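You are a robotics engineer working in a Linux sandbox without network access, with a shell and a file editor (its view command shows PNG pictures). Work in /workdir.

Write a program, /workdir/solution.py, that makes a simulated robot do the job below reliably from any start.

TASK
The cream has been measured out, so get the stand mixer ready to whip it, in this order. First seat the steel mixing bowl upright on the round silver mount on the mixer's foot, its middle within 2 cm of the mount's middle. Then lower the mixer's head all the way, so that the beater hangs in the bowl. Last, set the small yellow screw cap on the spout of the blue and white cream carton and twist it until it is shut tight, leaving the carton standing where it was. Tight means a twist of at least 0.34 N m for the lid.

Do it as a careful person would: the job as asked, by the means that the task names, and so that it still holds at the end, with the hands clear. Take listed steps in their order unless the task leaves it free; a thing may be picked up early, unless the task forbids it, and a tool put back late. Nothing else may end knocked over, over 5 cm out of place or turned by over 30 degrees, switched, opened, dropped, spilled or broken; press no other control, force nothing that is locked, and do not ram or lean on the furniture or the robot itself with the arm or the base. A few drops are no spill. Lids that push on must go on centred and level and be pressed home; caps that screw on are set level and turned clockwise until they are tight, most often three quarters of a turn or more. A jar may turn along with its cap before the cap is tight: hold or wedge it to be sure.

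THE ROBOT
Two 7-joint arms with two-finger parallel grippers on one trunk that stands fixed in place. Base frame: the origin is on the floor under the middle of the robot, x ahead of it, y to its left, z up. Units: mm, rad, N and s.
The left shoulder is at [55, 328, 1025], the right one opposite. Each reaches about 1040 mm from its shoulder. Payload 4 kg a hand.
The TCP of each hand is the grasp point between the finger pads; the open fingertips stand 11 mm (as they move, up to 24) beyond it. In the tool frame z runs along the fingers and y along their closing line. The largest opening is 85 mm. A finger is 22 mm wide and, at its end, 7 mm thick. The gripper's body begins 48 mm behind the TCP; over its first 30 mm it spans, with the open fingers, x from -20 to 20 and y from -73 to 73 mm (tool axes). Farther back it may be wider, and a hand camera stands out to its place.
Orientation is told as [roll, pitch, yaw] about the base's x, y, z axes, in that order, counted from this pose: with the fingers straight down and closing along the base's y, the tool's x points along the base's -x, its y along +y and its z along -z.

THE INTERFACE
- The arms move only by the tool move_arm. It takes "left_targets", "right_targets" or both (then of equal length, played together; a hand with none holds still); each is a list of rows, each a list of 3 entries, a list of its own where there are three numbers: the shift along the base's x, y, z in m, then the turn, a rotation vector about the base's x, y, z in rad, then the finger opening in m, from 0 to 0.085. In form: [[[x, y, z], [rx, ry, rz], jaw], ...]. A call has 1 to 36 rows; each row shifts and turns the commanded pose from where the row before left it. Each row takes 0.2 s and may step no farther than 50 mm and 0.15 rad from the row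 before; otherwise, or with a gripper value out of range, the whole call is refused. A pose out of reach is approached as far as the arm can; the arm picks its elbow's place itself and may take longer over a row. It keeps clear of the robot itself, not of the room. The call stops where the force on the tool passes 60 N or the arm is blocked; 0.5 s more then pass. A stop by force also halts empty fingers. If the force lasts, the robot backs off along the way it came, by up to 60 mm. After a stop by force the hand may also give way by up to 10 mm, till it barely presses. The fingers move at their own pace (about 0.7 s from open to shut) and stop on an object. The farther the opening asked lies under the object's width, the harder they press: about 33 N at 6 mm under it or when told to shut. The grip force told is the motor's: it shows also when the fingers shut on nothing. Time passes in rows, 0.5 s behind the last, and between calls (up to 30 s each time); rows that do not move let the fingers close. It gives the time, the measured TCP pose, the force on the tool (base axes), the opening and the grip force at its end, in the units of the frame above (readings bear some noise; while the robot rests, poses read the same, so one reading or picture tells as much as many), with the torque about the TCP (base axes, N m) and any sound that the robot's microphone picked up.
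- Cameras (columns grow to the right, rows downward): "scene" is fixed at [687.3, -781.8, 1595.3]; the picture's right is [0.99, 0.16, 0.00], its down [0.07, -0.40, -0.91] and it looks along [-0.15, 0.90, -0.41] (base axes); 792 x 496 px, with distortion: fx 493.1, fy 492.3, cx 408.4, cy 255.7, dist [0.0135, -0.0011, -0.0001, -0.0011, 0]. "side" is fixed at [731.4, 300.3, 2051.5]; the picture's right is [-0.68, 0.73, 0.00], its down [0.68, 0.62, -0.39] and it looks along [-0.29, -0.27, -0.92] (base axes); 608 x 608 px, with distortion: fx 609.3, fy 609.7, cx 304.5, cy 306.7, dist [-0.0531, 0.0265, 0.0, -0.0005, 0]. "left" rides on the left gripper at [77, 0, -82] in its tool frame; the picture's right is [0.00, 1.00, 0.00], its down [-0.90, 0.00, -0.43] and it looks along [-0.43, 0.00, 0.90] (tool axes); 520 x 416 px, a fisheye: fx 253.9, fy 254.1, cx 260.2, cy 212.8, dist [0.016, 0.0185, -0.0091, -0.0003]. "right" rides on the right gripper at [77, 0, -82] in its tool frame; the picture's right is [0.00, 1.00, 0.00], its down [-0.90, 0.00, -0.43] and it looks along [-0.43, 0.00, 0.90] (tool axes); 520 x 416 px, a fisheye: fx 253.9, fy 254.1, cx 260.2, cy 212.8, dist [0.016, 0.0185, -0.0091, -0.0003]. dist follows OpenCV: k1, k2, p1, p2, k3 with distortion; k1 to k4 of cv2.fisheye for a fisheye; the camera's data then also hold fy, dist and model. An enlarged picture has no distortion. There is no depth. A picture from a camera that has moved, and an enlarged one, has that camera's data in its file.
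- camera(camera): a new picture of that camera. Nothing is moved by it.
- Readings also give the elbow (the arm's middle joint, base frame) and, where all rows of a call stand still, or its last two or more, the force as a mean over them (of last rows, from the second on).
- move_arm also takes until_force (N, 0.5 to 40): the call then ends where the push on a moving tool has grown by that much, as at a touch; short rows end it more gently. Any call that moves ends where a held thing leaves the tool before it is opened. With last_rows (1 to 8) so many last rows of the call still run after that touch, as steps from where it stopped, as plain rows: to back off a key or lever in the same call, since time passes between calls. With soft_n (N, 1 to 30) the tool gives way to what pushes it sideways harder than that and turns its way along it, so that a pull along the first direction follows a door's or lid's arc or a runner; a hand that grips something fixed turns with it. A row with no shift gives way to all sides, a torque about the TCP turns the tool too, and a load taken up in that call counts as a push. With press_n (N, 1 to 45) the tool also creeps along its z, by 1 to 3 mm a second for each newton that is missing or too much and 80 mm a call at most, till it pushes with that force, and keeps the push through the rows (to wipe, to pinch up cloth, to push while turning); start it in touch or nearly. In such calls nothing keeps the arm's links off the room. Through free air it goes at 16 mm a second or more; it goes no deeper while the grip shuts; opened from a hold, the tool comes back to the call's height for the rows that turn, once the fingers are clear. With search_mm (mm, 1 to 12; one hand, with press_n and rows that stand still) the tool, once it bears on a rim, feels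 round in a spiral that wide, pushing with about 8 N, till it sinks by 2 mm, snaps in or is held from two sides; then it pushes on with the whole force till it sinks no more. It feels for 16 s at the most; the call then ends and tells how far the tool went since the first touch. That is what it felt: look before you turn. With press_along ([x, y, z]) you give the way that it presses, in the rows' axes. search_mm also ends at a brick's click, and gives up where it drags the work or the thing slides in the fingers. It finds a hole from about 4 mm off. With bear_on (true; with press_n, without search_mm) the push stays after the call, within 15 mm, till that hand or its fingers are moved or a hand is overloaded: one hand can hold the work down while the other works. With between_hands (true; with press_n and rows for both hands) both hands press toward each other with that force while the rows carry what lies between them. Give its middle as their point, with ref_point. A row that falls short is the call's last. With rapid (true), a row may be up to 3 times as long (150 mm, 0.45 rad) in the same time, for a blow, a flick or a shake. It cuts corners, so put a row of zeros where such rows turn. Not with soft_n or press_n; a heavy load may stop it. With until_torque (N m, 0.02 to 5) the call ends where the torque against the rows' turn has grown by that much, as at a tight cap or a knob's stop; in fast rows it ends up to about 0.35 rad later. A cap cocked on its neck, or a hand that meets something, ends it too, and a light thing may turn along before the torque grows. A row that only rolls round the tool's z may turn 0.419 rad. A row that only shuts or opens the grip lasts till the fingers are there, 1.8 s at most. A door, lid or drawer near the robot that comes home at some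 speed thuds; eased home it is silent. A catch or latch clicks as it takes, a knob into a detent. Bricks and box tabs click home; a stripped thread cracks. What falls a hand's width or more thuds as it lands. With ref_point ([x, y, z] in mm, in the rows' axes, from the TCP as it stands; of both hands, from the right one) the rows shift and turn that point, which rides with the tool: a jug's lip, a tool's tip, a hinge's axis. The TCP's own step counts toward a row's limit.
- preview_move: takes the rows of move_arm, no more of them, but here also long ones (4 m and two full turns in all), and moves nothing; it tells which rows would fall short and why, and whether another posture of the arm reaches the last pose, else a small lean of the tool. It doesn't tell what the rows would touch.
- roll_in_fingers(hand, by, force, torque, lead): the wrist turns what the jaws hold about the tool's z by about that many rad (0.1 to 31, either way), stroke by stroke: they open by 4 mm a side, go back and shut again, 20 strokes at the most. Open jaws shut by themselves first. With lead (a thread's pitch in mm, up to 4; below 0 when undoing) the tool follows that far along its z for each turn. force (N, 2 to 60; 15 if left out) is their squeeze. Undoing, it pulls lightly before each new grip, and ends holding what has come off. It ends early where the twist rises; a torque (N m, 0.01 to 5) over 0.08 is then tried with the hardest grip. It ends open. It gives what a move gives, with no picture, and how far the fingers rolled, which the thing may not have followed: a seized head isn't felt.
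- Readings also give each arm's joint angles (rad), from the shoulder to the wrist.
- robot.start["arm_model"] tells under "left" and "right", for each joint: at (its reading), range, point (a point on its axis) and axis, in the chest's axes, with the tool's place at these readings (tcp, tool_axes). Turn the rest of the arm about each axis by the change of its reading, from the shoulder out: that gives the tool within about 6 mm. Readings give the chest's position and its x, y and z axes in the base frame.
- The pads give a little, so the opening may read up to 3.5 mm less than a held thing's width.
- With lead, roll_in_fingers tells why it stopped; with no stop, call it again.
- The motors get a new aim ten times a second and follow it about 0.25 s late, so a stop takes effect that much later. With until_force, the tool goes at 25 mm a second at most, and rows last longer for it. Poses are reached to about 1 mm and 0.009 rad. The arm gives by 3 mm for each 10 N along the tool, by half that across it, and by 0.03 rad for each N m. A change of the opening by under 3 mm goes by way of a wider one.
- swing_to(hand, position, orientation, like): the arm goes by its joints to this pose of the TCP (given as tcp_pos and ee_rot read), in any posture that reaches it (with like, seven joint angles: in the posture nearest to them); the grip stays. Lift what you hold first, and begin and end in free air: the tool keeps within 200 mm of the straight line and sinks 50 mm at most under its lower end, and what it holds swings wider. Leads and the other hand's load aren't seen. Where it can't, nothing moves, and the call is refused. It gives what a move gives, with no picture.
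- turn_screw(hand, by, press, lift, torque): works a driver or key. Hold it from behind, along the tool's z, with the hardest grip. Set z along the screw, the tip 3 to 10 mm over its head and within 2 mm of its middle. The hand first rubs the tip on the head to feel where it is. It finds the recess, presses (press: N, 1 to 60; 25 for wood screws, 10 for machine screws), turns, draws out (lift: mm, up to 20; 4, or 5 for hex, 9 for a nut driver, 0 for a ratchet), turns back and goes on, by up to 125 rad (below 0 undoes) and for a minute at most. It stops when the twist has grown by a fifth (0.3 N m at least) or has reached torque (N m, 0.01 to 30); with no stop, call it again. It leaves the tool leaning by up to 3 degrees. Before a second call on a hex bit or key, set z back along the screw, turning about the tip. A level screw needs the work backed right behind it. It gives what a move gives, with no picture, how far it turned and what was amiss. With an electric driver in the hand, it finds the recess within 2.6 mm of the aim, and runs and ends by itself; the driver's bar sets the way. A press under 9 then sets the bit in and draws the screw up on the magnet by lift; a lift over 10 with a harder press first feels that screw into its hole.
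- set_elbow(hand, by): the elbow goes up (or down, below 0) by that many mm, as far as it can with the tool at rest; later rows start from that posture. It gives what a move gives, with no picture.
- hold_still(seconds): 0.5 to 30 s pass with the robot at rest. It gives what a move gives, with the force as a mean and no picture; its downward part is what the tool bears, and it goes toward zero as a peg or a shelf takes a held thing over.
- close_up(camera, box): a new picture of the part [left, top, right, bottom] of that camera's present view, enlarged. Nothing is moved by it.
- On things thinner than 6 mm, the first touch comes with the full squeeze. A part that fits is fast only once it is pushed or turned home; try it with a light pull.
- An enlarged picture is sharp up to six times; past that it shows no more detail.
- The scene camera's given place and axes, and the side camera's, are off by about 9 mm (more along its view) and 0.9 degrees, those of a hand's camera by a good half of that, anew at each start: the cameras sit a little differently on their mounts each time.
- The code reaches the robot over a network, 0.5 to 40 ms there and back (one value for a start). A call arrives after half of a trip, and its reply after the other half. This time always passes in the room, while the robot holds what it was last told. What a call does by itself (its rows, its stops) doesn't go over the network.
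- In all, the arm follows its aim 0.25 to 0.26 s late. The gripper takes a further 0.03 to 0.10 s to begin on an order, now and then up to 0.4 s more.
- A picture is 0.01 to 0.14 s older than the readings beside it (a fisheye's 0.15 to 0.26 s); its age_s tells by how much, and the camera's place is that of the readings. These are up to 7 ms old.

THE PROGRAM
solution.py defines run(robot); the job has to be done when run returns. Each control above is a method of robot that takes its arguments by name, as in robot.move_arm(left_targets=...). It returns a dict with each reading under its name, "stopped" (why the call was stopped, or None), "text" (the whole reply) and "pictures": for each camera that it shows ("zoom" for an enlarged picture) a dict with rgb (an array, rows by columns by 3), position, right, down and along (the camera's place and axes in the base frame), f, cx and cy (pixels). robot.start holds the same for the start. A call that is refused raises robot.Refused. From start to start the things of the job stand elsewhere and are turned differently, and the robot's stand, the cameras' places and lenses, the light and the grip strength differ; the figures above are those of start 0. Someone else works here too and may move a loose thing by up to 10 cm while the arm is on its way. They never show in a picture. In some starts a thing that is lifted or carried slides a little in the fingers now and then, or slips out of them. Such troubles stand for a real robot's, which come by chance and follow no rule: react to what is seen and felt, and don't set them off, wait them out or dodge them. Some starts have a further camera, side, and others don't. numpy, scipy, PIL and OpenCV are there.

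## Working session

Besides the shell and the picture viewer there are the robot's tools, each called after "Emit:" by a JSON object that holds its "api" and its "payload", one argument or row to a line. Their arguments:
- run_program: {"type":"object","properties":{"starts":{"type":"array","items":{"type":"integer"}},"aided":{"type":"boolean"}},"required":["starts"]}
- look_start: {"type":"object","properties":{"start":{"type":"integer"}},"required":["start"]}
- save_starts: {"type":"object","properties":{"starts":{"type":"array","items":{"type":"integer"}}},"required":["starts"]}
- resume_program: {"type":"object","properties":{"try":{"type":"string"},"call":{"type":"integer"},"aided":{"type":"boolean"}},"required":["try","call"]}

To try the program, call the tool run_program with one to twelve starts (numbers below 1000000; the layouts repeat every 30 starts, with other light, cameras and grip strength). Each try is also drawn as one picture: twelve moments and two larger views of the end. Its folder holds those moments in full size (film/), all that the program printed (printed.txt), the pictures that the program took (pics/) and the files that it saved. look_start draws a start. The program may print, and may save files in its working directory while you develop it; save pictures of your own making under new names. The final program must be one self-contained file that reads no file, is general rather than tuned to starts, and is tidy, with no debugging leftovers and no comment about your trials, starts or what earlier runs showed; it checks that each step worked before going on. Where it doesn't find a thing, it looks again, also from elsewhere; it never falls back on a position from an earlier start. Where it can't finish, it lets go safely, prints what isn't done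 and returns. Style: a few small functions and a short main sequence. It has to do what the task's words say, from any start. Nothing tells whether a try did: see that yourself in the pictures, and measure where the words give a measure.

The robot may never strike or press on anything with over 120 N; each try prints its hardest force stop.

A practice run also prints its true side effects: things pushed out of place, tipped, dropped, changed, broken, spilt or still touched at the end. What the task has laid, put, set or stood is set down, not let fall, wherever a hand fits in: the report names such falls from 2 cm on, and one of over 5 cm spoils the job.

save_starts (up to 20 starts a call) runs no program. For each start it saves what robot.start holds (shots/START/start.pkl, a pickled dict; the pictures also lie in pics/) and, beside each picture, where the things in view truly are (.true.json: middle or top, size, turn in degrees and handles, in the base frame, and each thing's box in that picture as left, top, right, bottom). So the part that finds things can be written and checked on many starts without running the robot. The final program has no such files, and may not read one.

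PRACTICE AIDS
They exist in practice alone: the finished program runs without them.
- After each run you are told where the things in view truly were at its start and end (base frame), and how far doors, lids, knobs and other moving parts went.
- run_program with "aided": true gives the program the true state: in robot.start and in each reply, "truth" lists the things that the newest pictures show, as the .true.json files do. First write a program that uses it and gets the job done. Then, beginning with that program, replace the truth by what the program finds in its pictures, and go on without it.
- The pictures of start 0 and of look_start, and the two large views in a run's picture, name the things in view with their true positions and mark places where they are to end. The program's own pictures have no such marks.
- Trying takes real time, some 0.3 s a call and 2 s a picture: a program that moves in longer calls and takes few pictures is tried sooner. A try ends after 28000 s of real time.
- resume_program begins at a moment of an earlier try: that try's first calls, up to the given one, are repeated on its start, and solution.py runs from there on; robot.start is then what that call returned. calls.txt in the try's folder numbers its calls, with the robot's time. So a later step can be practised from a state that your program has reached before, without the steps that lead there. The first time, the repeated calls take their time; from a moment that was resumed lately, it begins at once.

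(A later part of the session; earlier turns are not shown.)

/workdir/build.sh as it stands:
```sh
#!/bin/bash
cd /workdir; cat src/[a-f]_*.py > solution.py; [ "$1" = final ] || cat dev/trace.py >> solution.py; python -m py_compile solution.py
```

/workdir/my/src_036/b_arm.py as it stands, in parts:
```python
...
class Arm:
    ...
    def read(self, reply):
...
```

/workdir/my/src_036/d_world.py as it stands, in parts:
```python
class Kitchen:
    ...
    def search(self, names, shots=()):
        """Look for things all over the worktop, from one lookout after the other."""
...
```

Emit:
{"api": "run_program", "payload": {
  "starts": [214,217,221,235,238,231,211,212,218,220,226,239]
}}

```text
start 214: the program ran to its end; ended at 469 s after 285 calls; force stops 0; side effects: none; picture: runs/036_start214/film.png
truly, at the start (base frame, mm): mixer bowl middle [551.0, -306.0, 985.0], turned 90.0 degrees; stand mixer middle [680.0, -35.0, 1022.0], turned -90.0 degrees; stand mixer head middle [776.0, -35.0, 1272.0], turned to 49.9 degrees (shut 0.0, open 50.0); double cream carton middle [781.0, 233.0, 977.0], turned 5.0 degrees; microwave door middle [656.0, -594.0, 1061.0], turned to 0.0 degrees (shut 0.0, open 100.0); stand mixer beater middle [606.0, -35.0, 1234.0], turned to 0.0 degrees (shut 0.0, open 180.0)
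truly, at the end (base frame, mm): mixer bowl middle [602.0, -30.0, 1026.0], turned 132.0 degrees; stand mixer middle [680.0, -35.0, 1022.0], turned -90.0 degrees; stand mixer head middle [691.0, -35.0, 1196.0], turned to -0.0 degrees (shut 0.0, open 50.0); double cream carton middle [781.0, 232.0, 977.0], turned 5.0 degrees
truly, parts that move: stand mixer head turns from 0 (shut) to 50 (open) degrees: 49.9 at the start, -0 to 49.9 on the way, -0 at the end; microwave door turns from 0 (shut) to 100 (open) degrees: 0 at the start, 0 to 0 on the way, 0 at the end; stand mixer beater turns from 0 (shut) to 180 (open) degrees: 0 at the start, 0 to 0 on the way, 0 at the end; stand mixer speed dial turns from 0 (shut) to 120 (open) degrees: 0 at the start, 0 to 0 on the way, 0 at the end; microwave turntable turns from 0 (shut) to 90 (open) degrees: 0 at the start, 0 to 0 on the way, 0 at the end; microwave time dial turns from 0 (shut) to 330 (open) degrees: -0 at the start, -0 to -0 on the way, -0 at the end; microwave stop button slides from 0 (shut) to 2 (open) mm: -0 at the start, -0 to -0 on the way, -0 at the end; tap spout turns from 0 (shut) to 60 (open) degrees: 0 at the start, 0 to 0 on the way, 0 at the end
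The bowl is seated, 6 mm from its place on the mount.
The head is down.
The cap is tight: 0.47 N m after 265 degrees.

start 217: the program ran to its end; ended at 477 s after 293 calls; force stops 0; side effects: none; picture: runs/036_start217/film.png
truly, at the start (base frame, mm): mixer bowl middle [565.0, -323.0, 985.0], turned 90.0 degrees; stand mixer middle [738.0, -80.0, 1022.0], turned -90.0 degrees; stand mixer head middle [834.0, -80.0, 1272.0], turned to 50.0 degrees (shut 0.0, open 50.0); double cream carton middle [802.0, 227.0, 977.0], turned 144.0 degrees; microwave door middle [656.0, -594.0, 1061.0], turned to 0.0 degrees (shut 0.0, open 100.0); stand mixer beater middle [664.0, -80.0, 1234.0], turned to 0.0 degrees (shut 0.0, open 180.0)
truly, at the end (base frame, mm): mixer bowl middle [662.0, -71.0, 1026.0], turned 137.0 degrees; stand mixer middle [738.0, -80.0, 1022.0], turned -90.0 degrees; stand mixer head middle [749.0, -80.0, 1196.0], turned to -0.0 degrees (shut 0.0, open 50.0); double cream carton middle [802.0, 227.0, 977.0], turned 143.0 degrees
truly, parts that move: stand mixer head turns from 0 (shut) to 50 (open) degrees: 50 at the start, -0 to 50 on the way, -0 at the end; microwave door turns from 0 (shut) to 100 (open) degrees: 0 at the start, 0 to 0 on the way, 0 at the end; stand mixer beater turns from 0 (shut) to 180 (open) degrees: 0 at the start, 0 to 0 on the way, 0 at the end; stand mixer speed dial turns from 0 (shut) to 120 (open) degrees: 0 at the start, 0 to 0 on the way, 0 at the end; microwave turntable turns from 0 (shut) to 90 (open) degrees: 0 at the start, 0 to 0 on the way, 0 at the end; microwave time dial turns from 0 (shut) to 330 (open) degrees: -0 at the start, -0 to -0 on the way, -0 at the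 end; microwave stop button slides from 0 (shut) to 2 (open) mm: -0 at the start, -0 to -0 on the way, -0 at the end; microwave start button slides from 0 (shut) to 2 (open) mm: -0 at the start, -0 to -0 on the way, -0 at the end
The bowl is seated, 4 mm from its place on the mount.
The head is down.
The cap is tight: 0.47 N m after 265 degrees.

start 221: the program ran to its end; ended at 463 s after 275 calls; force stops 0; side effects: none; picture: runs/036_start221/film.png
truly, at the start (base frame, mm): mixer bowl middle [465.0, -323.0, 985.0], turned 90.0 degrees; stand mixer middle [756.0, -30.0, 1022.0], turned -90.0 degrees; stand mixer head middle [852.0, -29.0, 1272.0], turned to 49.9 degrees (shut 0.0, open 50.0); double cream carton middle [611.0, 155.0, 976.0], turned 11.0 degrees; microwave door middle [556.0, -594.0, 1061.0], turned to 0.0 degrees (shut 0.0, open 100.0); lid middle [670.0, 140.0, 915.0], turned 90.0 degrees; stand mixer beater middle [682.0, -31.0, 1234.0], turned to 0.0 degrees (shut 0.0, open 180.0)
truly, at the end (base frame, mm): mixer bowl middle [677.0, -23.0, 1026.0], turned 156.0 degrees; stand mixer middle [756.0, -30.0, 1022.0], turned -90.0 degrees; stand mixer head middle [767.0, -30.0, 1196.0], turned to -0.0 degrees (shut 0.0, open 50.0); double cream carton middle [611.0, 155.0, 976.0], turned 12.0 degrees; microwave door middle [556.0, -594.0, 1061.0], turned to 0.0 degrees (shut 0.0, open 100.0)
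truly, parts that move: stand mixer head turns from 0 (shut) to 50 (open) degrees: 49.9 at the start, -0 to 49.9 on the way, -0 at the end; microwave door turns from 0 (shut) to 100 (open) degrees: 0 at the start, 0 to 0 on the way, 0 at the end; stand mixer beater turns from 0 (shut) to 180 (open) degrees: 0 at the start, 0 to 0 on the way, 0 at the end; microwave turntable turns from 0 (shut) to 90 (open) degrees: 0 at the start, 0 to 0 on the way, 0 at the end; microwave time dial turns from 0 (shut) to 330 (open) degrees: -0 at the start, -0 to -0 on the way, -0 at the end; stand mixer speed dial turns from 0 (shut) to 120 (open) degrees: 0 at the start, 0 to 0 on the way, 0 at the end; tap spout turns from 0 (shut) to 60 (open) degrees: 0 at the start, 0 to 0 on the way, 0 at the end; tap lever turns from 0 (shut) to 40 (open) degrees: -0 at the start, -0 to -0 on the way, -0 at the end
The bowl is seated, 4 mm from its place on the mount.
The head is down.
The cap is tight: 0.54 N m after 265 degrees.

start 235: the program ran to its end; ended at 498 s after 287 calls; force stops 0; side effects: none; picture: runs/036_start235/film.png
truly, at the start (base frame, mm): mixer bowl middle [515.0, -273.0, 985.0], turned 90.0 degrees; stand mixer middle [688.0, -30.0, 1022.0], turned -90.0 degrees; stand mixer head middle [784.0, -30.0, 1272.0], turned to 50.0 degrees (shut 0.0, open 50.0); double cream carton middle [713.0, 249.0, 976.0], turned 170.0 degrees; microwave door middle [606.0, -544.0, 1061.0], turned to 0.0 degrees (shut 0.0, open 100.0); stand mixer beater middle [614.0, -30.0, 1234.0], turned to 0.0 degrees (shut 0.0, open 180.0); lid middle [720.0, 190.0, 915.0], turned 90.0 degrees
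truly, at the end (base frame, mm): mixer bowl middle [611.0, -25.0, 1026.0], turned 131.0 degrees; stand mixer middle [688.0, -30.0, 1022.0], turned -90.0 degrees; stand mixer head middle [699.0, -30.0, 1196.0], turned to -0.0 degrees (shut 0.0, open 50.0); double cream carton middle [712.0, 250.0, 976.0], turned 180.0 degrees; microwave door middle [606.0, -544.0, 1061.0], turned to 0.0 degrees (shut 0.0, open 100.0)
truly, parts that move: stand mixer head turns from 0 (shut) to 50 (open) degrees: 50 at the start, -0 to 50 on the way, -0 at the end; microwave door turns from 0 (shut) to 100 (open) degrees: 0 at the start, 0 to 0 on the way, 0 at the end; stand mixer beater turns from 0 (shut) to 180 (open) degrees: 0 at the start, 0 to 0 on the way, 0 at the end; stand mixer speed dial turns from 0 (shut) to 120 (open) degrees: 0 at the start, 0 to 0 on the way, 0 at the end; microwave turntable turns from 0 (shut) to 90 (open) degrees: 0 at the start, 0 to 0 on the way, 0 at the end; microwave time dial turns from 0 (shut) to 330 (open) degrees: -0 at the start, -0 to -0 on the way, -0 at the end; microwave stop button slides from 0 (shut) to 2 (open) mm: -0 at the start, -0 to -0 on the way, -0 at the end; microwave start button slides from 0 (shut) to 2 (open) mm: -0 at the start, -0 to -0 on the way, -0 at the end
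The bowl is seated, 4 mm from its place on the mount.
The head is down.
The cap is tight: 0.49 N m after 261 degrees.

start 238: the program ran to its end; ended at 505 s after 290 calls; force stops 0; side effects: none; picture: runs/036_start238/film.png
truly, at the start (base frame, mm): mixer bowl middle [465.0, -223.0, 985.0], turned 90.0 degrees; stand mixer middle [710.0, -33.0, 1022.0], turned 0.0 degrees; stand mixer head middle [710.0, 63.0, 1272.0], turned to 49.9 degrees (shut 0.0, open 50.0); double cream carton middle [463.0, 266.0, 976.0], turned -130.0 degrees; microwave door middle [556.0, -494.0, 1061.0], turned to 0.0 degrees (shut 0.0, open 100.0); lid middle [670.0, 240.0, 915.0], turned 90.0 degrees; stand mixer beater middle [710.0, -107.0, 1234.0], turned to 0.0 degrees (shut 0.0, open 180.0); microwave turntable middle [737.0, -502.0, 958.0], turned to 0.0 degrees (shut 0.0, open 90.0); microwave time dial middle [531.0, -738.0, 1067.0], turned to -0.0 degrees (shut 0.0, open 330.0); microwave stop button middle [540.0, -716.0, 959.0], slid to -0.0 (shut 0.0, open 2.0)
truly, at the end (base frame, mm): mixer bowl middle [715.0, -95.0, 1026.0], turned 46.0 degrees; stand mixer middle [710.0, -33.0, 1022.0], turned 0.0 degrees; stand mixer head middle [710.0, -22.0, 1196.0], turned to -0.0 degrees (shut 0.0, open 50.0); double cream carton middle [462.0, 264.0, 976.0], turned -120.0 degrees; microwave door middle [556.0, -494.0, 1061.0], turned to 0.0 degrees (shut 0.0, open 100.0); lid middle [462.0, 264.0, 1041.0], turned -169.0 degrees; microwave time dial middle [531.0, -738.0, 1067.0], turned to -0.0 degrees (shut 0.0, open 330.0)
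truly, parts that move: stand mixer head turns from 0 (shut) to 50 (open) degrees: 49.9 at the start, -0 to 49.9 on the way, -0 at the end; microwave door turns from 0 (shut) to 100 (open) degrees: 0 at the start, 0 to 0 on the way, 0 at the end; stand mixer beater turns from 0 (shut) to 180 (open) degrees: 0 at the start, 0 to 0 on the way, 0 at the end; microwave turntable turns from 0 (shut) to 90 (open) degrees: 0 at the start, 0 to 0 on the way, 0 at the end; microwave time dial turns from 0 (shut) to 330 (open) degrees: -0 at the start, -0 to -0 on the way, -0 at the end; microwave stop button slides from 0 (shut) to 2 (open) mm: -0 at the start, -0 to -0 on the way, -0 at the end; tap spout turns from 0 (shut) to 60 (open) degrees: 0 at the start, 0 to 0 on the way, 0 at the end; tap lever turns from 0 (shut) to 40 (open) degrees: -0 at the start, -0 to -0 on the way, -0 at the end
The bowl is seated, 6 mm from its place on the mount.
The head is down.
The cap is tight: 0.50 N m after 265 degrees.

start 231: the program ran to its end; ended at 552 s after 311 calls; force stops 0; side effects: none; picture: runs/036_start231/film.png
truly, at the start (base frame, mm): mixer bowl middle [515.0, -173.0, 985.0], turned 90.0 degrees; stand mixer middle [688.0, 70.0, 1022.0], turned -90.0 degrees; stand mixer head middle [784.0, 70.0, 1272.0], turned to 50.0 degrees (shut 0.0, open 50.0); double cream carton middle [469.0, 240.0, 976.0], turned 176.0 degrees; microwave door middle [606.0, -444.0, 1061.0], turned to 0.0 degrees (shut 0.0, open 100.0); stand mixer beater middle [614.0, 70.0, 1234.0], turned to 0.0 degrees (shut 0.0, open 180.0); lid middle [720.0, 290.0, 915.0], turned 90.0 degrees; microwave time dial middle [581.0, -688.0, 1067.0], turned to -0.0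 degrees (shut 0.0, open 330.0); microwave stop button middle [590.0, -666.0, 959.0], slid to -0.0 (shut 0.0, open 2.0)
truly, at the end (base frame, mm): mixer bowl middle [609.0, 74.0, 1026.0], turned 161.0 degrees; stand mixer middle [688.0, 70.0, 1022.0], turned -90.0 degrees; stand mixer head middle [699.0, 70.0, 1196.0], turned to -0.0 degrees (shut 0.0, open 50.0); double cream carton middle [471.0, 240.0, 976.0], turned -174.0 degrees; microwave door middle [606.0, -444.0, 1061.0], turned to 0.0 degrees (shut 0.0, open 100.0); lid middle [471.0, 240.0, 1041.0], turned -110.0 degrees
truly, parts that move: stand mixer head turns from 0 (shut) to 50 (open) degrees: 50 at the start, -0 to 50 on the way, -0 at the end; microwave door turns from 0 (shut) to 100 (open) degrees: 0 at the start, 0 to 0 on the way, 0 at the end; stand mixer beater turns from 0 (shut) to 180 (open) degrees: 0 at the start, 0 to 0 on the way, 0 at the end; microwave time dial turns from 0 (shut) to 330 (open) degrees: -0 at the start, -0 to -0 on the way, -0 at the end; microwave stop button slides from 0 (shut) to 2 (open) mm: -0 at the start, -0 to -0 on the way, -0 at the end; microwave turntable turns from 0 (shut) to 90 (open) degrees: 0 at the start, 0 to 0 on the way, 0 at the end; tap spout turns from 0 (shut) to 60 (open) degrees: 0 at the start, 0 to 0 on the way, 0 at the end; tap lever turns from 0 (shut) to 40 (open) degrees: -0 at the start, -0 to -0 on the way, -0 at the end
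The bowl is seated, 4 mm from its place on the mount.
The head is down.
The cap is tight: 0.50 N m after 268 degrees.

start 211: the program ran to its end; ended at 579 s after 338 calls; force stops 0; side effects: none; picture: runs/036_start211/film.png
truly, at the start (base frame, mm): mixer bowl middle [557.0, 171.0, 985.0], turned 135.0 degrees; stand mixer middle [508.0, 465.0, 1022.0], turned -45.0 degrees; stand mixer head middle [576.0, 534.0, 1272.0], turned to 50.0 degrees (shut 0.0, open 50.0); double cream carton middle [179.0, 573.0, 976.0], turned -53.0 degrees; stand mixer beater middle [456.0, 413.0, 1234.0], turned to 0.0 degrees (shut 0.0, open 180.0); lid middle [375.0, 643.0, 915.0], turned 135.0 degrees
truly, at the end (base frame, mm): mixer bowl middle [441.0, 418.0, 1026.0], turned 170.0 degrees; stand mixer middle [508.0, 465.0, 1022.0], turned -45.0 degrees; stand mixer head middle [515.0, 473.0, 1196.0], turned to -0.0 degrees (shut 0.0, open 50.0); double cream carton middle [180.0, 573.0, 977.0], turned -71.0 degrees; lid middle [180.0, 573.0, 1041.0], turned -144.0 degrees; stand mixer beater middle [458.0, 416.0, 1041.0], turned to 0.0 degrees (shut 0.0, open 180.0)
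truly, parts that move: stand mixer head turns from 0 (shut) to 50 (open) degrees: 50 at the start, -0 to 50 on the way, -0 at the end; stand mixer beater turns from 0 (shut) to 180 (open) degrees: 0 at the start, 0 to 0 on the way, 0 at the end; microwave door turns from 0 (shut) to 100 (open) degrees: 0 at the start, 0 to 0 on the way, 0 at the end; microwave turntable turns from 0 (shut) to 90 (open) degrees: 0 at the start, 0 to 0 on the way, 0 at the end; microwave time dial turns from 0 (shut) to 330 (open) degrees: -0 at the start, -0 to -0 on the way, -0 at the end; stand mixer speed dial turns from 0 (shut) to 120 (open) degrees: 0 at the start, 0 to 0 on the way, 0 at the end; tap lever turns from 0 (shut) to 40 (open) degrees: -0 at the start, -0 to -0 on the way, -0 at the end; tap spout turns from 0 (shut) to 60 (open) degrees: 0 at the start, 0 to 0 on the way, 0 at the end
The bowl is seated, 2 mm from its place on the mount.
The head is down.
The cap is tight: 0.50 N m after 275 degrees.

start 212: the program ran to its end; ended at 479 s after 291 calls; force stops 0; side effects: none; picture: runs/036_start212/film.png
truly, at the start (base frame, mm): mixer bowl middle [515.0, -323.0, 985.0], turned 90.0 degrees; stand mixer middle [688.0, -80.0, 1022.0], turned -90.0 degrees; stand mixer head middle [784.0, -80.0, 1272.0], turned to 50.0 degrees (shut 0.0, open 50.0); double cream carton middle [801.0, 118.0, 976.0], turned -134.0 degrees; microwave door middle [606.0, -594.0, 1061.0], turned to 0.0 degrees (shut 0.0, open 100.0); stand mixer beater middle [614.0, -80.0, 1234.0], turned to 0.0 degrees (shut 0.0, open 180.0)
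truly, at the end (base frame, mm): mixer bowl middle [609.0, -72.0, 1026.0], turned 135.0 degrees; stand mixer middle [688.0, -80.0, 1022.0], turned -90.0 degrees; stand mixer head middle [699.0, -80.0, 1196.0], turned to -0.0 degrees (shut 0.0, open 50.0); double cream carton middle [801.0, 116.0, 976.0], turned -135.0 degrees; microwave door middle [606.0, -594.0, 1061.0], turned to 0.0 degrees (shut 0.0, open 100.0)
truly, parts that move: stand mixer head turns from 0 (shut) to 50 (open) degrees: 50 at the start, -0 to 50 on the way, -0 at the end; microwave door turns from 0 (shut) to 100 (open) degrees: 0 at the start, 0 to 0 on the way, 0 at the end; stand mixer beater turns from 0 (shut) to 180 (open) degrees: 0 at the start, 0 to 0 on the way, 0 at the end; stand mixer speed dial turns from 0 (shut) to 120 (open) degrees: 0 at the start, 0 to 0 on the way, 0 at the end; microwave turntable turns from 0 (shut) to 90 (open) degrees: 0 at the start, 0 to 0 on the way, 0 at the end; microwave time dial turns from 0 (shut) to 330 (open) degrees: -0 at the start, -0 to -0 on the way, -0 at the end; microwave stop button slides from 0 (shut) to 2 (open) mm: -0 at the start, -0 to -0 on the way, -0 at the end; microwave start button slides from 0 (shut) to 2 (open) mm: -0 at the start, -0 to -0 on the way, -0 at the end
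The bowl is seated, 2 mm from its place on the mount.
The head is down.
The cap is tight: 0.49 N m after 265 degrees.

start 218: the program ran to its end; ended at 662 s after 409 calls; force stops 0; side effects: mixer bowl tipped; picture: runs/036_start218/film.png
truly, at the start (base frame, mm): mixer bowl middle [549.0, -232.0, 985.0], turned 90.0 degrees; stand mixer middle [764.0, 70.0, 1022.0], turned -88.0 degrees; stand mixer head middle [860.0, 74.0, 1272.0], turned to 49.9 degrees (shut 0.0, open 50.0); double cream carton middle [679.0, 280.0, 976.0], turned -12.0 degrees; microwave door middle [656.0, -494.0, 1061.0], turned to 0.0 degrees (shut 0.0, open 100.0); stand mixer beater middle [690.0, 67.0, 1234.0], turned to 0.0 degrees (shut 0.0, open 180.0)
truly, at the end (base frame, mm): mixer bowl middle [542.0, -289.0, 982.0], turned 87.0 degrees; stand mixer middle [764.0, 70.0, 1022.0], turned -88.0 degrees; stand mixer head middle [860.0, 74.0, 1272.0], turned to 49.9 degrees (shut 0.0, open 50.0); double cream carton middle [679.0, 280.0, 976.0], turned -12.0 degrees
truly, parts that move: stand mixer head turns from 0 (shut) to 50 (open) degrees: 49.9 at the start, 49.9 to 49.9 on the way, 49.9 at the end; microwave door turns from 0 (shut) to 100 (open) degrees: 0 at the start, 0 to 0 on the way, 0 at the end; stand mixer beater turns from 0 (shut) to 180 (open) degrees: 0 at the start, 0 to 0 on the way, 0 at the end; microwave turntable turns from 0 (shut) to 90 (open) degrees: 0 at the start, 0 to 0 on the way, 0 at the end; microwave time dial turns from 0 (shut) to 330 (open) degrees: -0 at the start, -0 to -0 on the way, -0 at the end; microwave stop button slides from 0 (shut) to 2 (open) mm: -0 at the start, -0 to -0 on the way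, -0 at the end; microwave start button slides from 0 (shut) to 2 (open) mm: -0 at the start, -0 to -0 on the way, -0 at the end
Trouble: the bowl does not hang from the hand
Trouble: the bowl is nowhere to be seen
Trouble: the bowl is nowhere to be seen
Trouble: the bowl is nowhere to be seen
Trouble: the bowl is nowhere to be seen
Not done: seating the bowl, lowering the head, capping the carton

start 220: the program ran to its end; ended at 467 s after 281 calls; force stops 0; side effects: none; picture: runs/036_start220/film.png
truly, at the start (base frame, mm): mixer bowl middle [515.0, -273.0, 985.0], turned 90.0 degrees; stand mixer middle [688.0, -30.0, 1022.0], turned -90.0 degrees; stand mixer head middle [784.0, -30.0, 1272.0], turned to 50.0 degrees (shut 0.0, open 50.0); double cream carton middle [500.0, 246.0, 976.0], turned 89.0 degrees; microwave door middle [606.0, -544.0, 1061.0], turned to 0.0 degrees (shut 0.0, open 100.0); stand mixer beater middle [614.0, -30.0, 1234.0], turned to 0.0 degrees (shut 0.0, open 180.0); lid middle [720.0, 190.0, 915.0], turned 90.0 degrees
truly, at the end (base frame, mm): mixer bowl middle [608.0, -22.0, 1026.0], turned 131.0 degrees; stand mixer middle [688.0, -30.0, 1022.0], turned -90.0 degrees; stand mixer head middle [699.0, -30.0, 1196.0], turned to -0.0 degrees (shut 0.0, open 50.0); double cream carton middle [499.0, 245.0, 976.0], turned 90.0 degrees; microwave door middle [606.0, -544.0, 1061.0], turned to 0.0 degrees (shut 0.0, open 100.0)
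truly, parts that move: stand mixer head turns from 0 (shut) to 50 (open) degrees: 50 at the start, -0 to 50 on the way, -0 at the end; microwave door turns from 0 (shut) to 100 (open) degrees: 0 at the start, 0 to 0 on the way, 0 at the end; stand mixer beater turns from 0 (shut) to 180 (open) degrees: 0 at the start, 0 to 0 on the way, 0 at the end; stand mixer speed dial turns from 0 (shut) to 120 (open) degrees: 0 at the start, 0 to 0 on the way, 0 at the end; microwave turntable turns from 0 (shut) to 90 (open) degrees: 0 at the start, 0 to 0 on the way, 0 at the end; microwave time dial turns from 0 (shut) to 330 (open) degrees: -0 at the start, -0 to -0 on the way, -0 at the end; microwave stop button slides from 0 (shut) to 2 (open) mm: -0 at the start, -0 to -0 on the way, -0 at the end; microwave start button slides from 0 (shut) to 2 (open) mm: -0 at the start, -0 to -0 on the way, -0 at the end
The bowl is seated, 4 mm from its place on the mount.
The head is down.
The cap is tight: 0.45 N m after 265 degrees.

start 226: the program ran to its end; ended at 460 s after 261 calls; force stops 0; side effects: none; picture: runs/036_start226/film.png
truly, at the start (base frame, mm): mixer bowl middle [449.0, -290.0, 985.0], turned 90.0 degrees; stand mixer middle [738.0, -76.0, 1022.0], turned -17.0 degrees; stand mixer head middle [766.0, 16.0, 1272.0], turned to 49.9 degrees (shut 0.0, open 50.0); double cream carton middle [561.0, 223.0, 976.0], turned -111.0 degrees; microwave door middle [556.0, -544.0, 1061.0], turned to 0.0 degrees (shut 0.0, open 100.0); lid middle [670.0, 190.0, 915.0], turned 90.0 degrees; stand mixer beater middle [716.0, -147.0, 1234.0], turned to 0.0 degrees (shut 0.0, open 180.0)
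truly, at the end (base frame, mm): mixer bowl middle [727.0, -130.0, 1026.0], turned 38.0 degrees; stand mixer middle [738.0, -76.0, 1022.0], turned -17.0 degrees; stand mixer head middle [741.0, -66.0, 1196.0], turned to -0.0 degrees (shut 0.0, open 50.0); double cream carton middle [560.0, 223.0, 976.0], turned -108.0 degrees; microwave door middle [556.0, -544.0, 1061.0], turned to 0.0 degrees (shut 0.0, open 100.0)
truly, parts that move: stand mixer head turns from 0 (shut) to 50 (open) degrees: 49.9 at the start, -0 to 49.9 on the way, -0 at the end; microwave door turns from 0 (shut) to 100 (open) degrees: 0 at the start, 0 to 0 on the way, 0 at the end; stand mixer beater turns from 0 (shut) to 180 (open) degrees: 0 at the start, 0 to 0 on the way, 0 at the end; stand mixer speed dial turns from 0 (shut) to 120 (open) degrees: 0 at the start, 0 to 0 on the way, 0 at the end; microwave turntable turns from 0 (shut) to 90 (open) degrees: 0 at the start, 0 to 0 on the way, 0 at the end; microwave time dial turns from 0 (shut) to 330 (open) degrees: -0 at the start, -0 to -0 on the way, -0 at the end; microwave start button slides from 0 (shut) to 2 (open) mm: -0 at the start, -0 to -0 on the way, -0 at the end; tap spout turns from 0 (shut) to 60 (open) degrees: 0 at the start, 0 to 0 on the way, 0 at the end
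The bowl is seated, 4 mm from its place on the mount.
The head is down.
The cap is tight: 0.52 N m after 265 degrees.

start 239: the program ran to its end; ended at 476 s after 278 calls; force stops 0; side effects: none; picture: runs/036_start239/film.png
truly, at the start (base frame, mm): mixer bowl middle [501.0, -243.0, 985.0], turned 90.0 degrees; stand mixer middle [768.0, -24.0, 1022.0], turned 1.0 degrees; stand mixer head middle [767.0, 72.0, 1272.0], turned to 49.9 degrees (shut 0.0, open 50.0); double cream carton middle [605.0, 295.0, 976.0], turned 37.0 degrees; microwave door middle [606.0, -494.0, 1061.0], turned to 0.0 degrees (shut 0.0, open 100.0); lid middle [720.0, 240.0, 915.0], turned 90.0 degrees
truly, at the end (base frame, mm): mixer bowl middle [780.0, -90.0, 1026.0], turned 45.0 degrees; stand mixer middle [768.0, -24.0, 1022.0], turned 1.0 degrees; stand mixer head middle [768.0, -13.0, 1196.0], turned to -0.0 degrees (shut 0.0, open 50.0); double cream carton middle [605.0, 293.0, 976.0], turned 42.0 degrees; microwave door middle [606.0, -494.0, 1061.0], turned to 0.0 degrees (shut 0.0, open 100.0)
truly, parts that move: stand mixer head turns from 0 (shut) to 50 (open) degrees: 49.9 at the start, -0 to 49.9 on the way, -0 at the end; microwave door turns from 0 (shut) to 100 (open) degrees: 0 at the start, 0 to 0 on the way, 0 at the end; stand mixer beater turns from 0 (shut) to 180 (open) degrees: 0 at the start, 0 to 0 on the way, 0 at the end; microwave time dial turns from 0 (shut) to 330 (open) degrees: -0 at the start, -0 to -0 on the way, -0 at the end; microwave stop button slides from 0 (shut) to 2 (open) mm: -0 at the start, -0 to -0 on the way, -0 at the end; microwave turntable turns from 0 (shut) to 90 (open) degrees: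 0 at the start, 0 to 0 on the way, 0 at the end; microwave start button slides from 0 (shut) to 2 (open) mm: -0 at the start, -0 to -0 on the way, -0 at the end; tap spout turns from 0 (shut) to 60 (open) degrees: 0 at the start, 0 to 0 on the way, 0 at the end
The bowl is seated, 4 mm from its place on the mount.
The head is down.
The cap is tight: 0.48 N m after 265 degrees.
```

View /workdir/runs/036_start218/film.png

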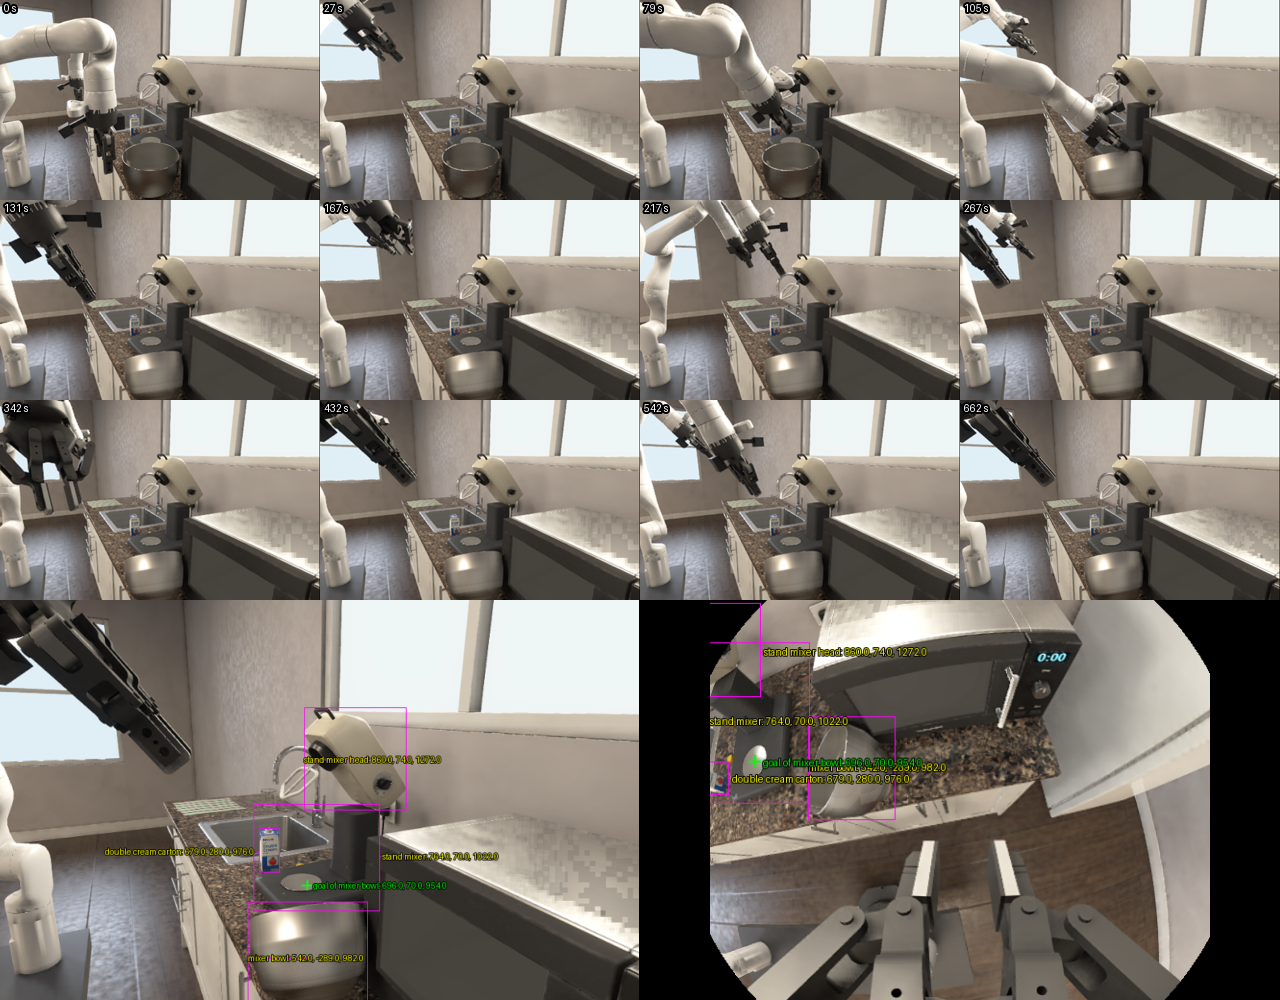

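```bash
cd /workdir && cp solution.py my/final_036.py; sed -n 40,80p runs/036_start218/calls.txt | tr '\n' ';'; ls runs/036_start218/pics | grep png | head -60 | tr '\n' ' '; ./build.sh
```

```text
40 73.2 s close_up;41 74.2 s hold_still;42 74.2 s close_up;43 76.1 s move_arm;44 78.8 s swing_to;45 81.5 s swing_to;46 82.5 s hold_still;47 82.6 s close_up;48 85.3 s move_arm;49 88.0 s move_arm;50 89.6 s move_arm;51 92.1 s move_arm;52 93.5 s move_arm;53 95.9 s move_arm;54 98.9 s move_arm;55 102.0 s move_arm;56 103.1 s move_arm;57 105.2 s move_arm;58 107.5 s move_arm;59 109.7 s swing_to;60 111.1 s move_arm;61 113.1 s swing_to;62 115.0 s swing_to;63 117.2 s swing_to;64 118.2 s hold_still;65 118.2 s close_up;66 119.3 s hold_still;67 119.3 s close_up;68 121.5 s swing_to;69 123.6 s swing_to;70 125.5 s swing_to;71 127.5 s swing_to;72 128.5 s hold_still;73 128.6 s close_up;74 128.6 s close_up;75 128.6 s close_up;76 130.8 s swing_to;77 132.6 s swing_to;78 134.7 s swing_to;79 136.8 s swing_to;80 137.8 s hold_still;000_left.png 000_right.png 000_scene.png 000_side.png 002_zoom.png 003_zoom.png 006_zoom.png 007_zoom.png 013_zoom.png 014_zoom.png 015_zoom.png 019_zoom.png 020_zoom.png 021_zoom.png 025_zoom.png 026_zoom.png 027_zoom.png 031_zoom.png 032_zoom.png 033_zoom.png 036_zoom.png 037_zoom.png 038_zoom.png 042_zoom.png 043_zoom.png 044_zoom.png 047_zoom.png 049_zoom.png 055_zoom.png 079_zoom.png 081_zoom.png 088_zoom.png 089_zoom.png 090_zoom.png 098_zoom.png 099_zoom.png 100_zoom.png 107_zoom.png 108_zoom.png 109_zoom.png 116_zoom.png 117_zoom.png 118_zoom.png 121_zoom.png 122_zoom.png 123_zoom.png 127_zoom.png 128_zoom.png 129_zoom.png 135_zoom.png 136_zoom.png 137_zoom.png 143_zoom.png 144_zoom.png 145_zoom.png 150_zoom.png 151_zoom.png 152_zoom.png 157_zoom.png 158_zoom.png 
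```

Emit:
{"api": "run_program", "payload": {
  "starts": [218],
  "aided": true
}}

```text
start 218: the program ran to its end; ended at 593 s after 358 calls; force stops 0; side effects: none; picture: runs/037_start218/film.png
truly, at the start (base frame, mm): mixer bowl middle [549.0, -232.0, 985.0], turned 90.0 degrees; stand mixer middle [764.0, 70.0, 1022.0], turned -88.0 degrees; stand mixer head middle [860.0, 74.0, 1272.0], turned to 49.9 degrees (shut 0.0, open 50.0); double cream carton middle [679.0, 280.0, 976.0], turned -12.0 degrees; microwave door middle [656.0, -494.0, 1061.0], turned to 0.0 degrees (shut 0.0, open 100.0); stand mixer beater middle [690.0, 67.0, 1234.0], turned to 0.0 degrees (shut 0.0, open 180.0)
truly, at the end (base frame, mm): mixer bowl middle [688.0, 84.0, 1026.0], turned 137.0 degrees; stand mixer middle [764.0, 70.0, 1022.0], turned -88.0 degrees; stand mixer head middle [775.0, 71.0, 1196.0], turned to -0.0 degrees (shut 0.0, open 50.0); double cream carton middle [679.0, 280.0, 976.0], turned -6.0 degrees
truly, parts that move: stand mixer head turns from 0 (shut) to 50 (open) degrees: 49.9 at the start, -0 to 49.9 on the way, -0 at the end; microwave door turns from 0 (shut) to 100 (open) degrees: 0 at the start, 0 to 0 on the way, 0 at the end; stand mixer beater turns from 0 (shut) to 180 (open) degrees: 0 at the start, 0 to 0 on the way, 0 at the end; microwave time dial turns from 0 (shut) to 330 (open) degrees: -0 at the start, -0 to -0 on the way, -0 at the end; microwave turntable turns from 0 (shut) to 90 (open) degrees: 0 at the start, 0 to 0 on the way, 0 at the end; microwave stop button slides from 0 (shut) to 2 (open) mm: -0 at the start, -0 to -0 on the way, -0 at the end; microwave start button slides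 from 0 (shut) to 2 (open) mm: -0 at the start, -0 to -0 on the way, -0 at the end; stand mixer speed dial turns from 0 (shut) to 120 (open) degrees: 0 at the start, 0 to 0 on the way, 0 at the end
Trouble: the bowl does not hang from the hand
The bowl is seated, 7 mm from its place on the mount.
The head is down.
The cap is tight: 0.46 N m after 261 degrees.
```

```bash
cd /workdir && grep -m1 -B16 -A8 "FAILED\|leave_bowl" runs/037_start218/trace.txt | cut -c1-215; echo; grep "pinch_bowl/grip\|carry_bowl\|set_bowl" runs/034_start183/trace.txt | cut -c1-130
```

```text
   best seat the bowl ease 14
   plan_bowl_release [48. 46.] 1.0
   best carry the bowl ease 18
   plan_bowl_pick -2.0 [ 498.3 -235.   910.3]
#43 76.1 r pinch_bowl/grip [ 353.5 -235.  1420. ] F[ 0.6  0.3 -0.1] T[0.0, -0.02, 0.0] o30.7 g0.0
#44 78.2 r pinch_bowl/travel/swing [ 455.5 -299.  1343.3] F[ 0.  -0.4 -0.2] T[0.01, 0.03, -0.01] o30.7 g0.0 [-0.387, -0.195, -0.017, 1.381, -0.59, 1.382, 0.677]
#45 80.3 r pinch_bowl/travel/swing [ 524.1 -351.1 1266.3] F[ 0.1  0.2 -0.5] T[-0.03, 0.02, 0.0] o30.7 g0.1 [-0.328, -0.15, -0.087, 1.595, -0.349, 0.955, 0.445]
#46 82.4 r pinch_bowl/travel/swing [ 546.7 -348.9 1134.4] F[-0.4  0.5 -1.1] T[0.0, 0.02, 0.01] o30.7 g0.1 [-0.106, -0.082, -0.051, 1.957, -0.047, 0.469, 0.054]
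   see bowl r 0.72 [ 550.  -250.   910.3] 0 err[1.  0.5] true z985.0 yaw90.0 tilt0
#49 86.2 r pinch_bowl/glide/move [ 546.  -348.6 1088.4] F[-0.2 -0.5  0.5] T[-0.02, 0.01, 0.02] o30.7 g0.1
#50 88.9 r pinch_bowl/glide/move [ 547.2 -349.  1044. ] F[0.4 0.7 0.3] T[0.01, -0.02, 0.01] o30.7 g0.1
#51 90.5 r pinch_bowl/grip [ 547.1 -348.2 1044.9] F[ 0.5 -0.2  2.4] T[0.16, 0.03, -0.02] o8.2 g35.8
#52 93.7 r carry_bowl/glide/move [ 547.9 -349.9 1085.3] F[-0.3  0.5 -7.2] T[-0.66, 0.03, 0.08] o8.4 g35.9
#53 97.0 r carry_bowl/glide/move [ 546.1 -349.  1124.5] F[-0.6  0.3 -7.4] T[-0.65, 0.04, -0.01] o8.7 g35.7
#54 99.3 r carry_bowl/glide/move [ 511.9 -336.3 1127.4] F[ 0.3 -0.7 -0.1] T[-0.02, -0.01, -0.02] o10.1 g0.0 stopped in row 5 (right hand): the force on the tool changed by as much as was asked; the commanded pose no
#55 101.7 r carry_bowl/glide/move [ 494.1 -335.7 1124.2] F[-1.1 -1.1  0.1] T[0.02, -0.01, 0.02] o0.0 g26.2
!! FAILED the bowl does not hang from the hand
#56 104.1 l park/travel/swing [ 317.8  497.5 1378.1] F[ 0.  -0.1 -0.2] T[0.0, 0.0, -0.01] o5.5 g0.1 [-1.038, -0.239, 0.01, 1.157, -0.473, 1.738, 0.649]
#57 107.2 r park/travel/swing [ 359.1 -468.4 1241.7] F[ 0.3  0.4 -0.8] T[0.03, 0.03, 0.0] o0.0 g25.9 [-0.625, -0.353, 0.103, 1.705, -0.347, 1.258, 0.408]
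#58 109.3 r park/travel/swing [ 318.3 -497.1 1378.8] F[ 0.8 -0.3 -1.3] T[-0.02, 0.0, 0.0] o0.0 g25.7 [-1.044, -0.237, 0.005, 1.154, -0.475, 1.74, 0.648]
   see bowl r 0.16 [ 540.  -262.   910.3] 0 err[20.9 26.4] true z985.0 yaw84.0 tilt0
   see bowl  0.00 [ 538.  -262.   910.3] 0 err[18.9 26.4] true z985.0 yaw84.0 tilt0
   see carton l 0.87 [680.4 279.6 910.3] -10 err[ 1.4 -0.4] true z976.0 yaw-12.0 tilt0
   see carton l 0.44 [679.2 280.4 910.3] -12 err[0.2 0.4] true z976.0 yaw-12.0 tilt0
#63 113.7 l find/search/park [ 306.2  386.1 1350.8] F[0.2 0.5 0.2] T[-0.01, 0.01, -0.03] o5.5 g0.1 [-0.522, -0.305, -0.054, 1.182, -0.183, 1.819, 0.302]

#45 74.2 r pinch_bowl/grip [ 353.8 -234.5 1421. ] F[ 0.1 -0.5  0. ] T[0.01, 0.01, 0.03] o30.1 g0.0
#54 90.7 r pinch_bowl/grip [ 466.  -355.  1044.5] F[-0.3  1.1  3.1] T[0.22, 0.28, 0.06] o7.7 g40.4
#55 93.2 r carry_bowl/glide/move [ 465.3 -356.7 1083.2] F[-0.5 -0.2 -7.8] T[-0.69, 0.24, -0.01] o8.1 g40.7
#56 95.8 r carry_bowl/glide/move [ 465.  -355.6 1125.6] F[-0.4  0.3 -7.5] T[-0.68, 0.27, 0.0] o8.1 g40.8
#57 99.0 r carry_bowl/glide/move [ 411.8 -337.8 1127.3] F[ 0.2 -0.6 -7.6] T[-0.68, 0.23, -0.03] o8.6 g40.9
#58 102.8 r carry_bowl/glide/move [ 469.8 -289.9 1124.4] F[-0.5  0.2 -7. ] T[-0.71, 0.13, 0.02] o8.6 g40.2
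#59 107.6 r carry_bowl/glide/move [ 526.9 -239.3 1124.8] F[ 0.2 -0.3 -7.5] T[-0.7, -0.11, 0.02] o8.6 g40.6
#60 111.8 r carry_bowl/glide/move [ 585.7 -178.  1125.7] F[-0.4 -0.2 -7.3] T[-0.68, -0.26, 0.03] o8.6 g40.9
#61 116.8 r carry_bowl/glide/move [ 637.8 -114.3 1125. ] F[-0.3  0.3 -8.3] T[-0.57, -0.41, -0.02] o8.6 g40.5
#62 121.2 r carry_bowl/glide/move [ 691.3  -46.2 1126.1] F[ 0.2  0.2 -8. ] T[-0.44, -0.54, -0.02] o8.6 g40.7
#63 126.0 r set_bowl_down/touch_down/move [ 692.5  -46.3 1088.6] F[-0.6 -0.3 -6. ] T[-0.38, -0.41, 0.04] o8.0 g40.5 stopped in row
#64 127.5 r set_bowl_down [ 693.4  -45.4 1093.9] F[-0.5  0.2 -6.9] T[-0.46, -0.56, -0.02] o8.0 g40.9
#65 129.6 r set_bowl_down [ 695.2  -48.5 1086.9] F[ 1.7 -1.3 -1. ] T[-0.28, -0.16, -0.06] o7.6 g40.9
```

```bash
cd /workdir && python - <<'E'
import re,glob
o=[]
for f in sorted(glob.glob('runs/0[23]*/trace.txt')):
    L=open(f).read().split('\n')
    for i,l in enumerate(L):
        if l.startswith('#') and ' set_bowl_down/touch_down' in l:
            g=lambda l:(float(re.search(r'\[(.*?)\]',l)[1].split()[2])-1085,float(re.search(r'F\[(.*?)\]',l)[1].split()[2]))
            T=eval(re.search(r'T(\[.*?\])',L[i-1])[1]); a,b=g(l),g(L[i+1])
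            o.append(f"{a[0]:.0f}/{a[1]:.0f}/{b[1]:.0f} T{(T[0]**2+T[1]**2)**.5:.2f} g{float(re.search(r' g([0-9.]+)',l)[1]):.0f}"); break
print(' | '.join(o))
E
grep -h "INJECT drop" runs/024*/printed.txt
```

```text
4/-7/-8 T0.72 g37 | 31/-8/-8 T0.54 g27 | 22/-7/-7 T0.64 g30 | 14/-6/-8 T0.69 g28 | 5/-6/-7 T0.69 g40 | 5/-4/-7 T0.71 g37 | 15/-7/-8 T0.66 g37 | 17/-7/-8 T0.65 g35 | 5/-7/-8 T0.69 g34 | 18/-7/-7 T0.65 g40 | 17/-8/-7 T0.66 g38 | 24/-7/-7 T0.62 g30 | 16/-6/-7 T0.66 g28 | 14/-7/-7 T0.69 g44 | 16/-6/-7 T0.69 g35 | 16/-7/-7 T0.66 g44 | 15/-7/-6 T0.72 g42 | 18/-7/-8 T0.71 g34 | 14/-6/-8 T0.71 g42 | 21/-7/-7 T0.58 g33 | 7/-6/-7 T0.73 g39 | 12/-6/-6 T0.66 g36 | 30/-6/-7 T0.63 g27 | 17/-6/-8 T0.67 g38 | 20/-7/-8 T0.65 g33 | 8/-7/-8 T0.69 g36 | 17/-7/-7 T0.66 g27 | 16/-6/-7 T0.63 g30 | 25/-8/-7 T0.69 g33 | 32/-8/-8 T0.64 g27 | 15/-7/-7 T0.72 g30 | 16/-8/-7 T0.66 g28 | 27/-7/-8 T0.66 g33 | 12/-6/-7 T0.71 g37 | 7/-7/-8 T0.69 g32 | 26/-7/-8 T0.67 g33 | 18/-7/-7 T0.64 g34 | 4/-6/-7 T0.70 g40 | 18/-5/-8 T0.73 g44 | 27/-8/-8 T0.69 g33 | 18/-7/-7 T0.65 g42 | 21/-7/-7 T0.64 g35 | 5/-7/-8 T0.71 g35 | 8/-7/-7 T0.71 g36
INJECT drop carry_bowl 53 [588.0, -23.0, 1026.0] tilt 8
INJECT drop carry_bowl 133 [540.0, -109.0, 1011.0] tilt 33
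INJECT drop carry_bowl 49 [674.0, 7.0, 1025.0] tilt 6
INJECT drop carry_bowl 99 [628.0, -155.0, 1020.0] tilt 0
INJECT drop carry_bowl 124 [448.0, -137.0, 981.0] tilt 43
INJECT drop carry_bowl 121 [530.0, -127.0, 994.0] tilt 44
```

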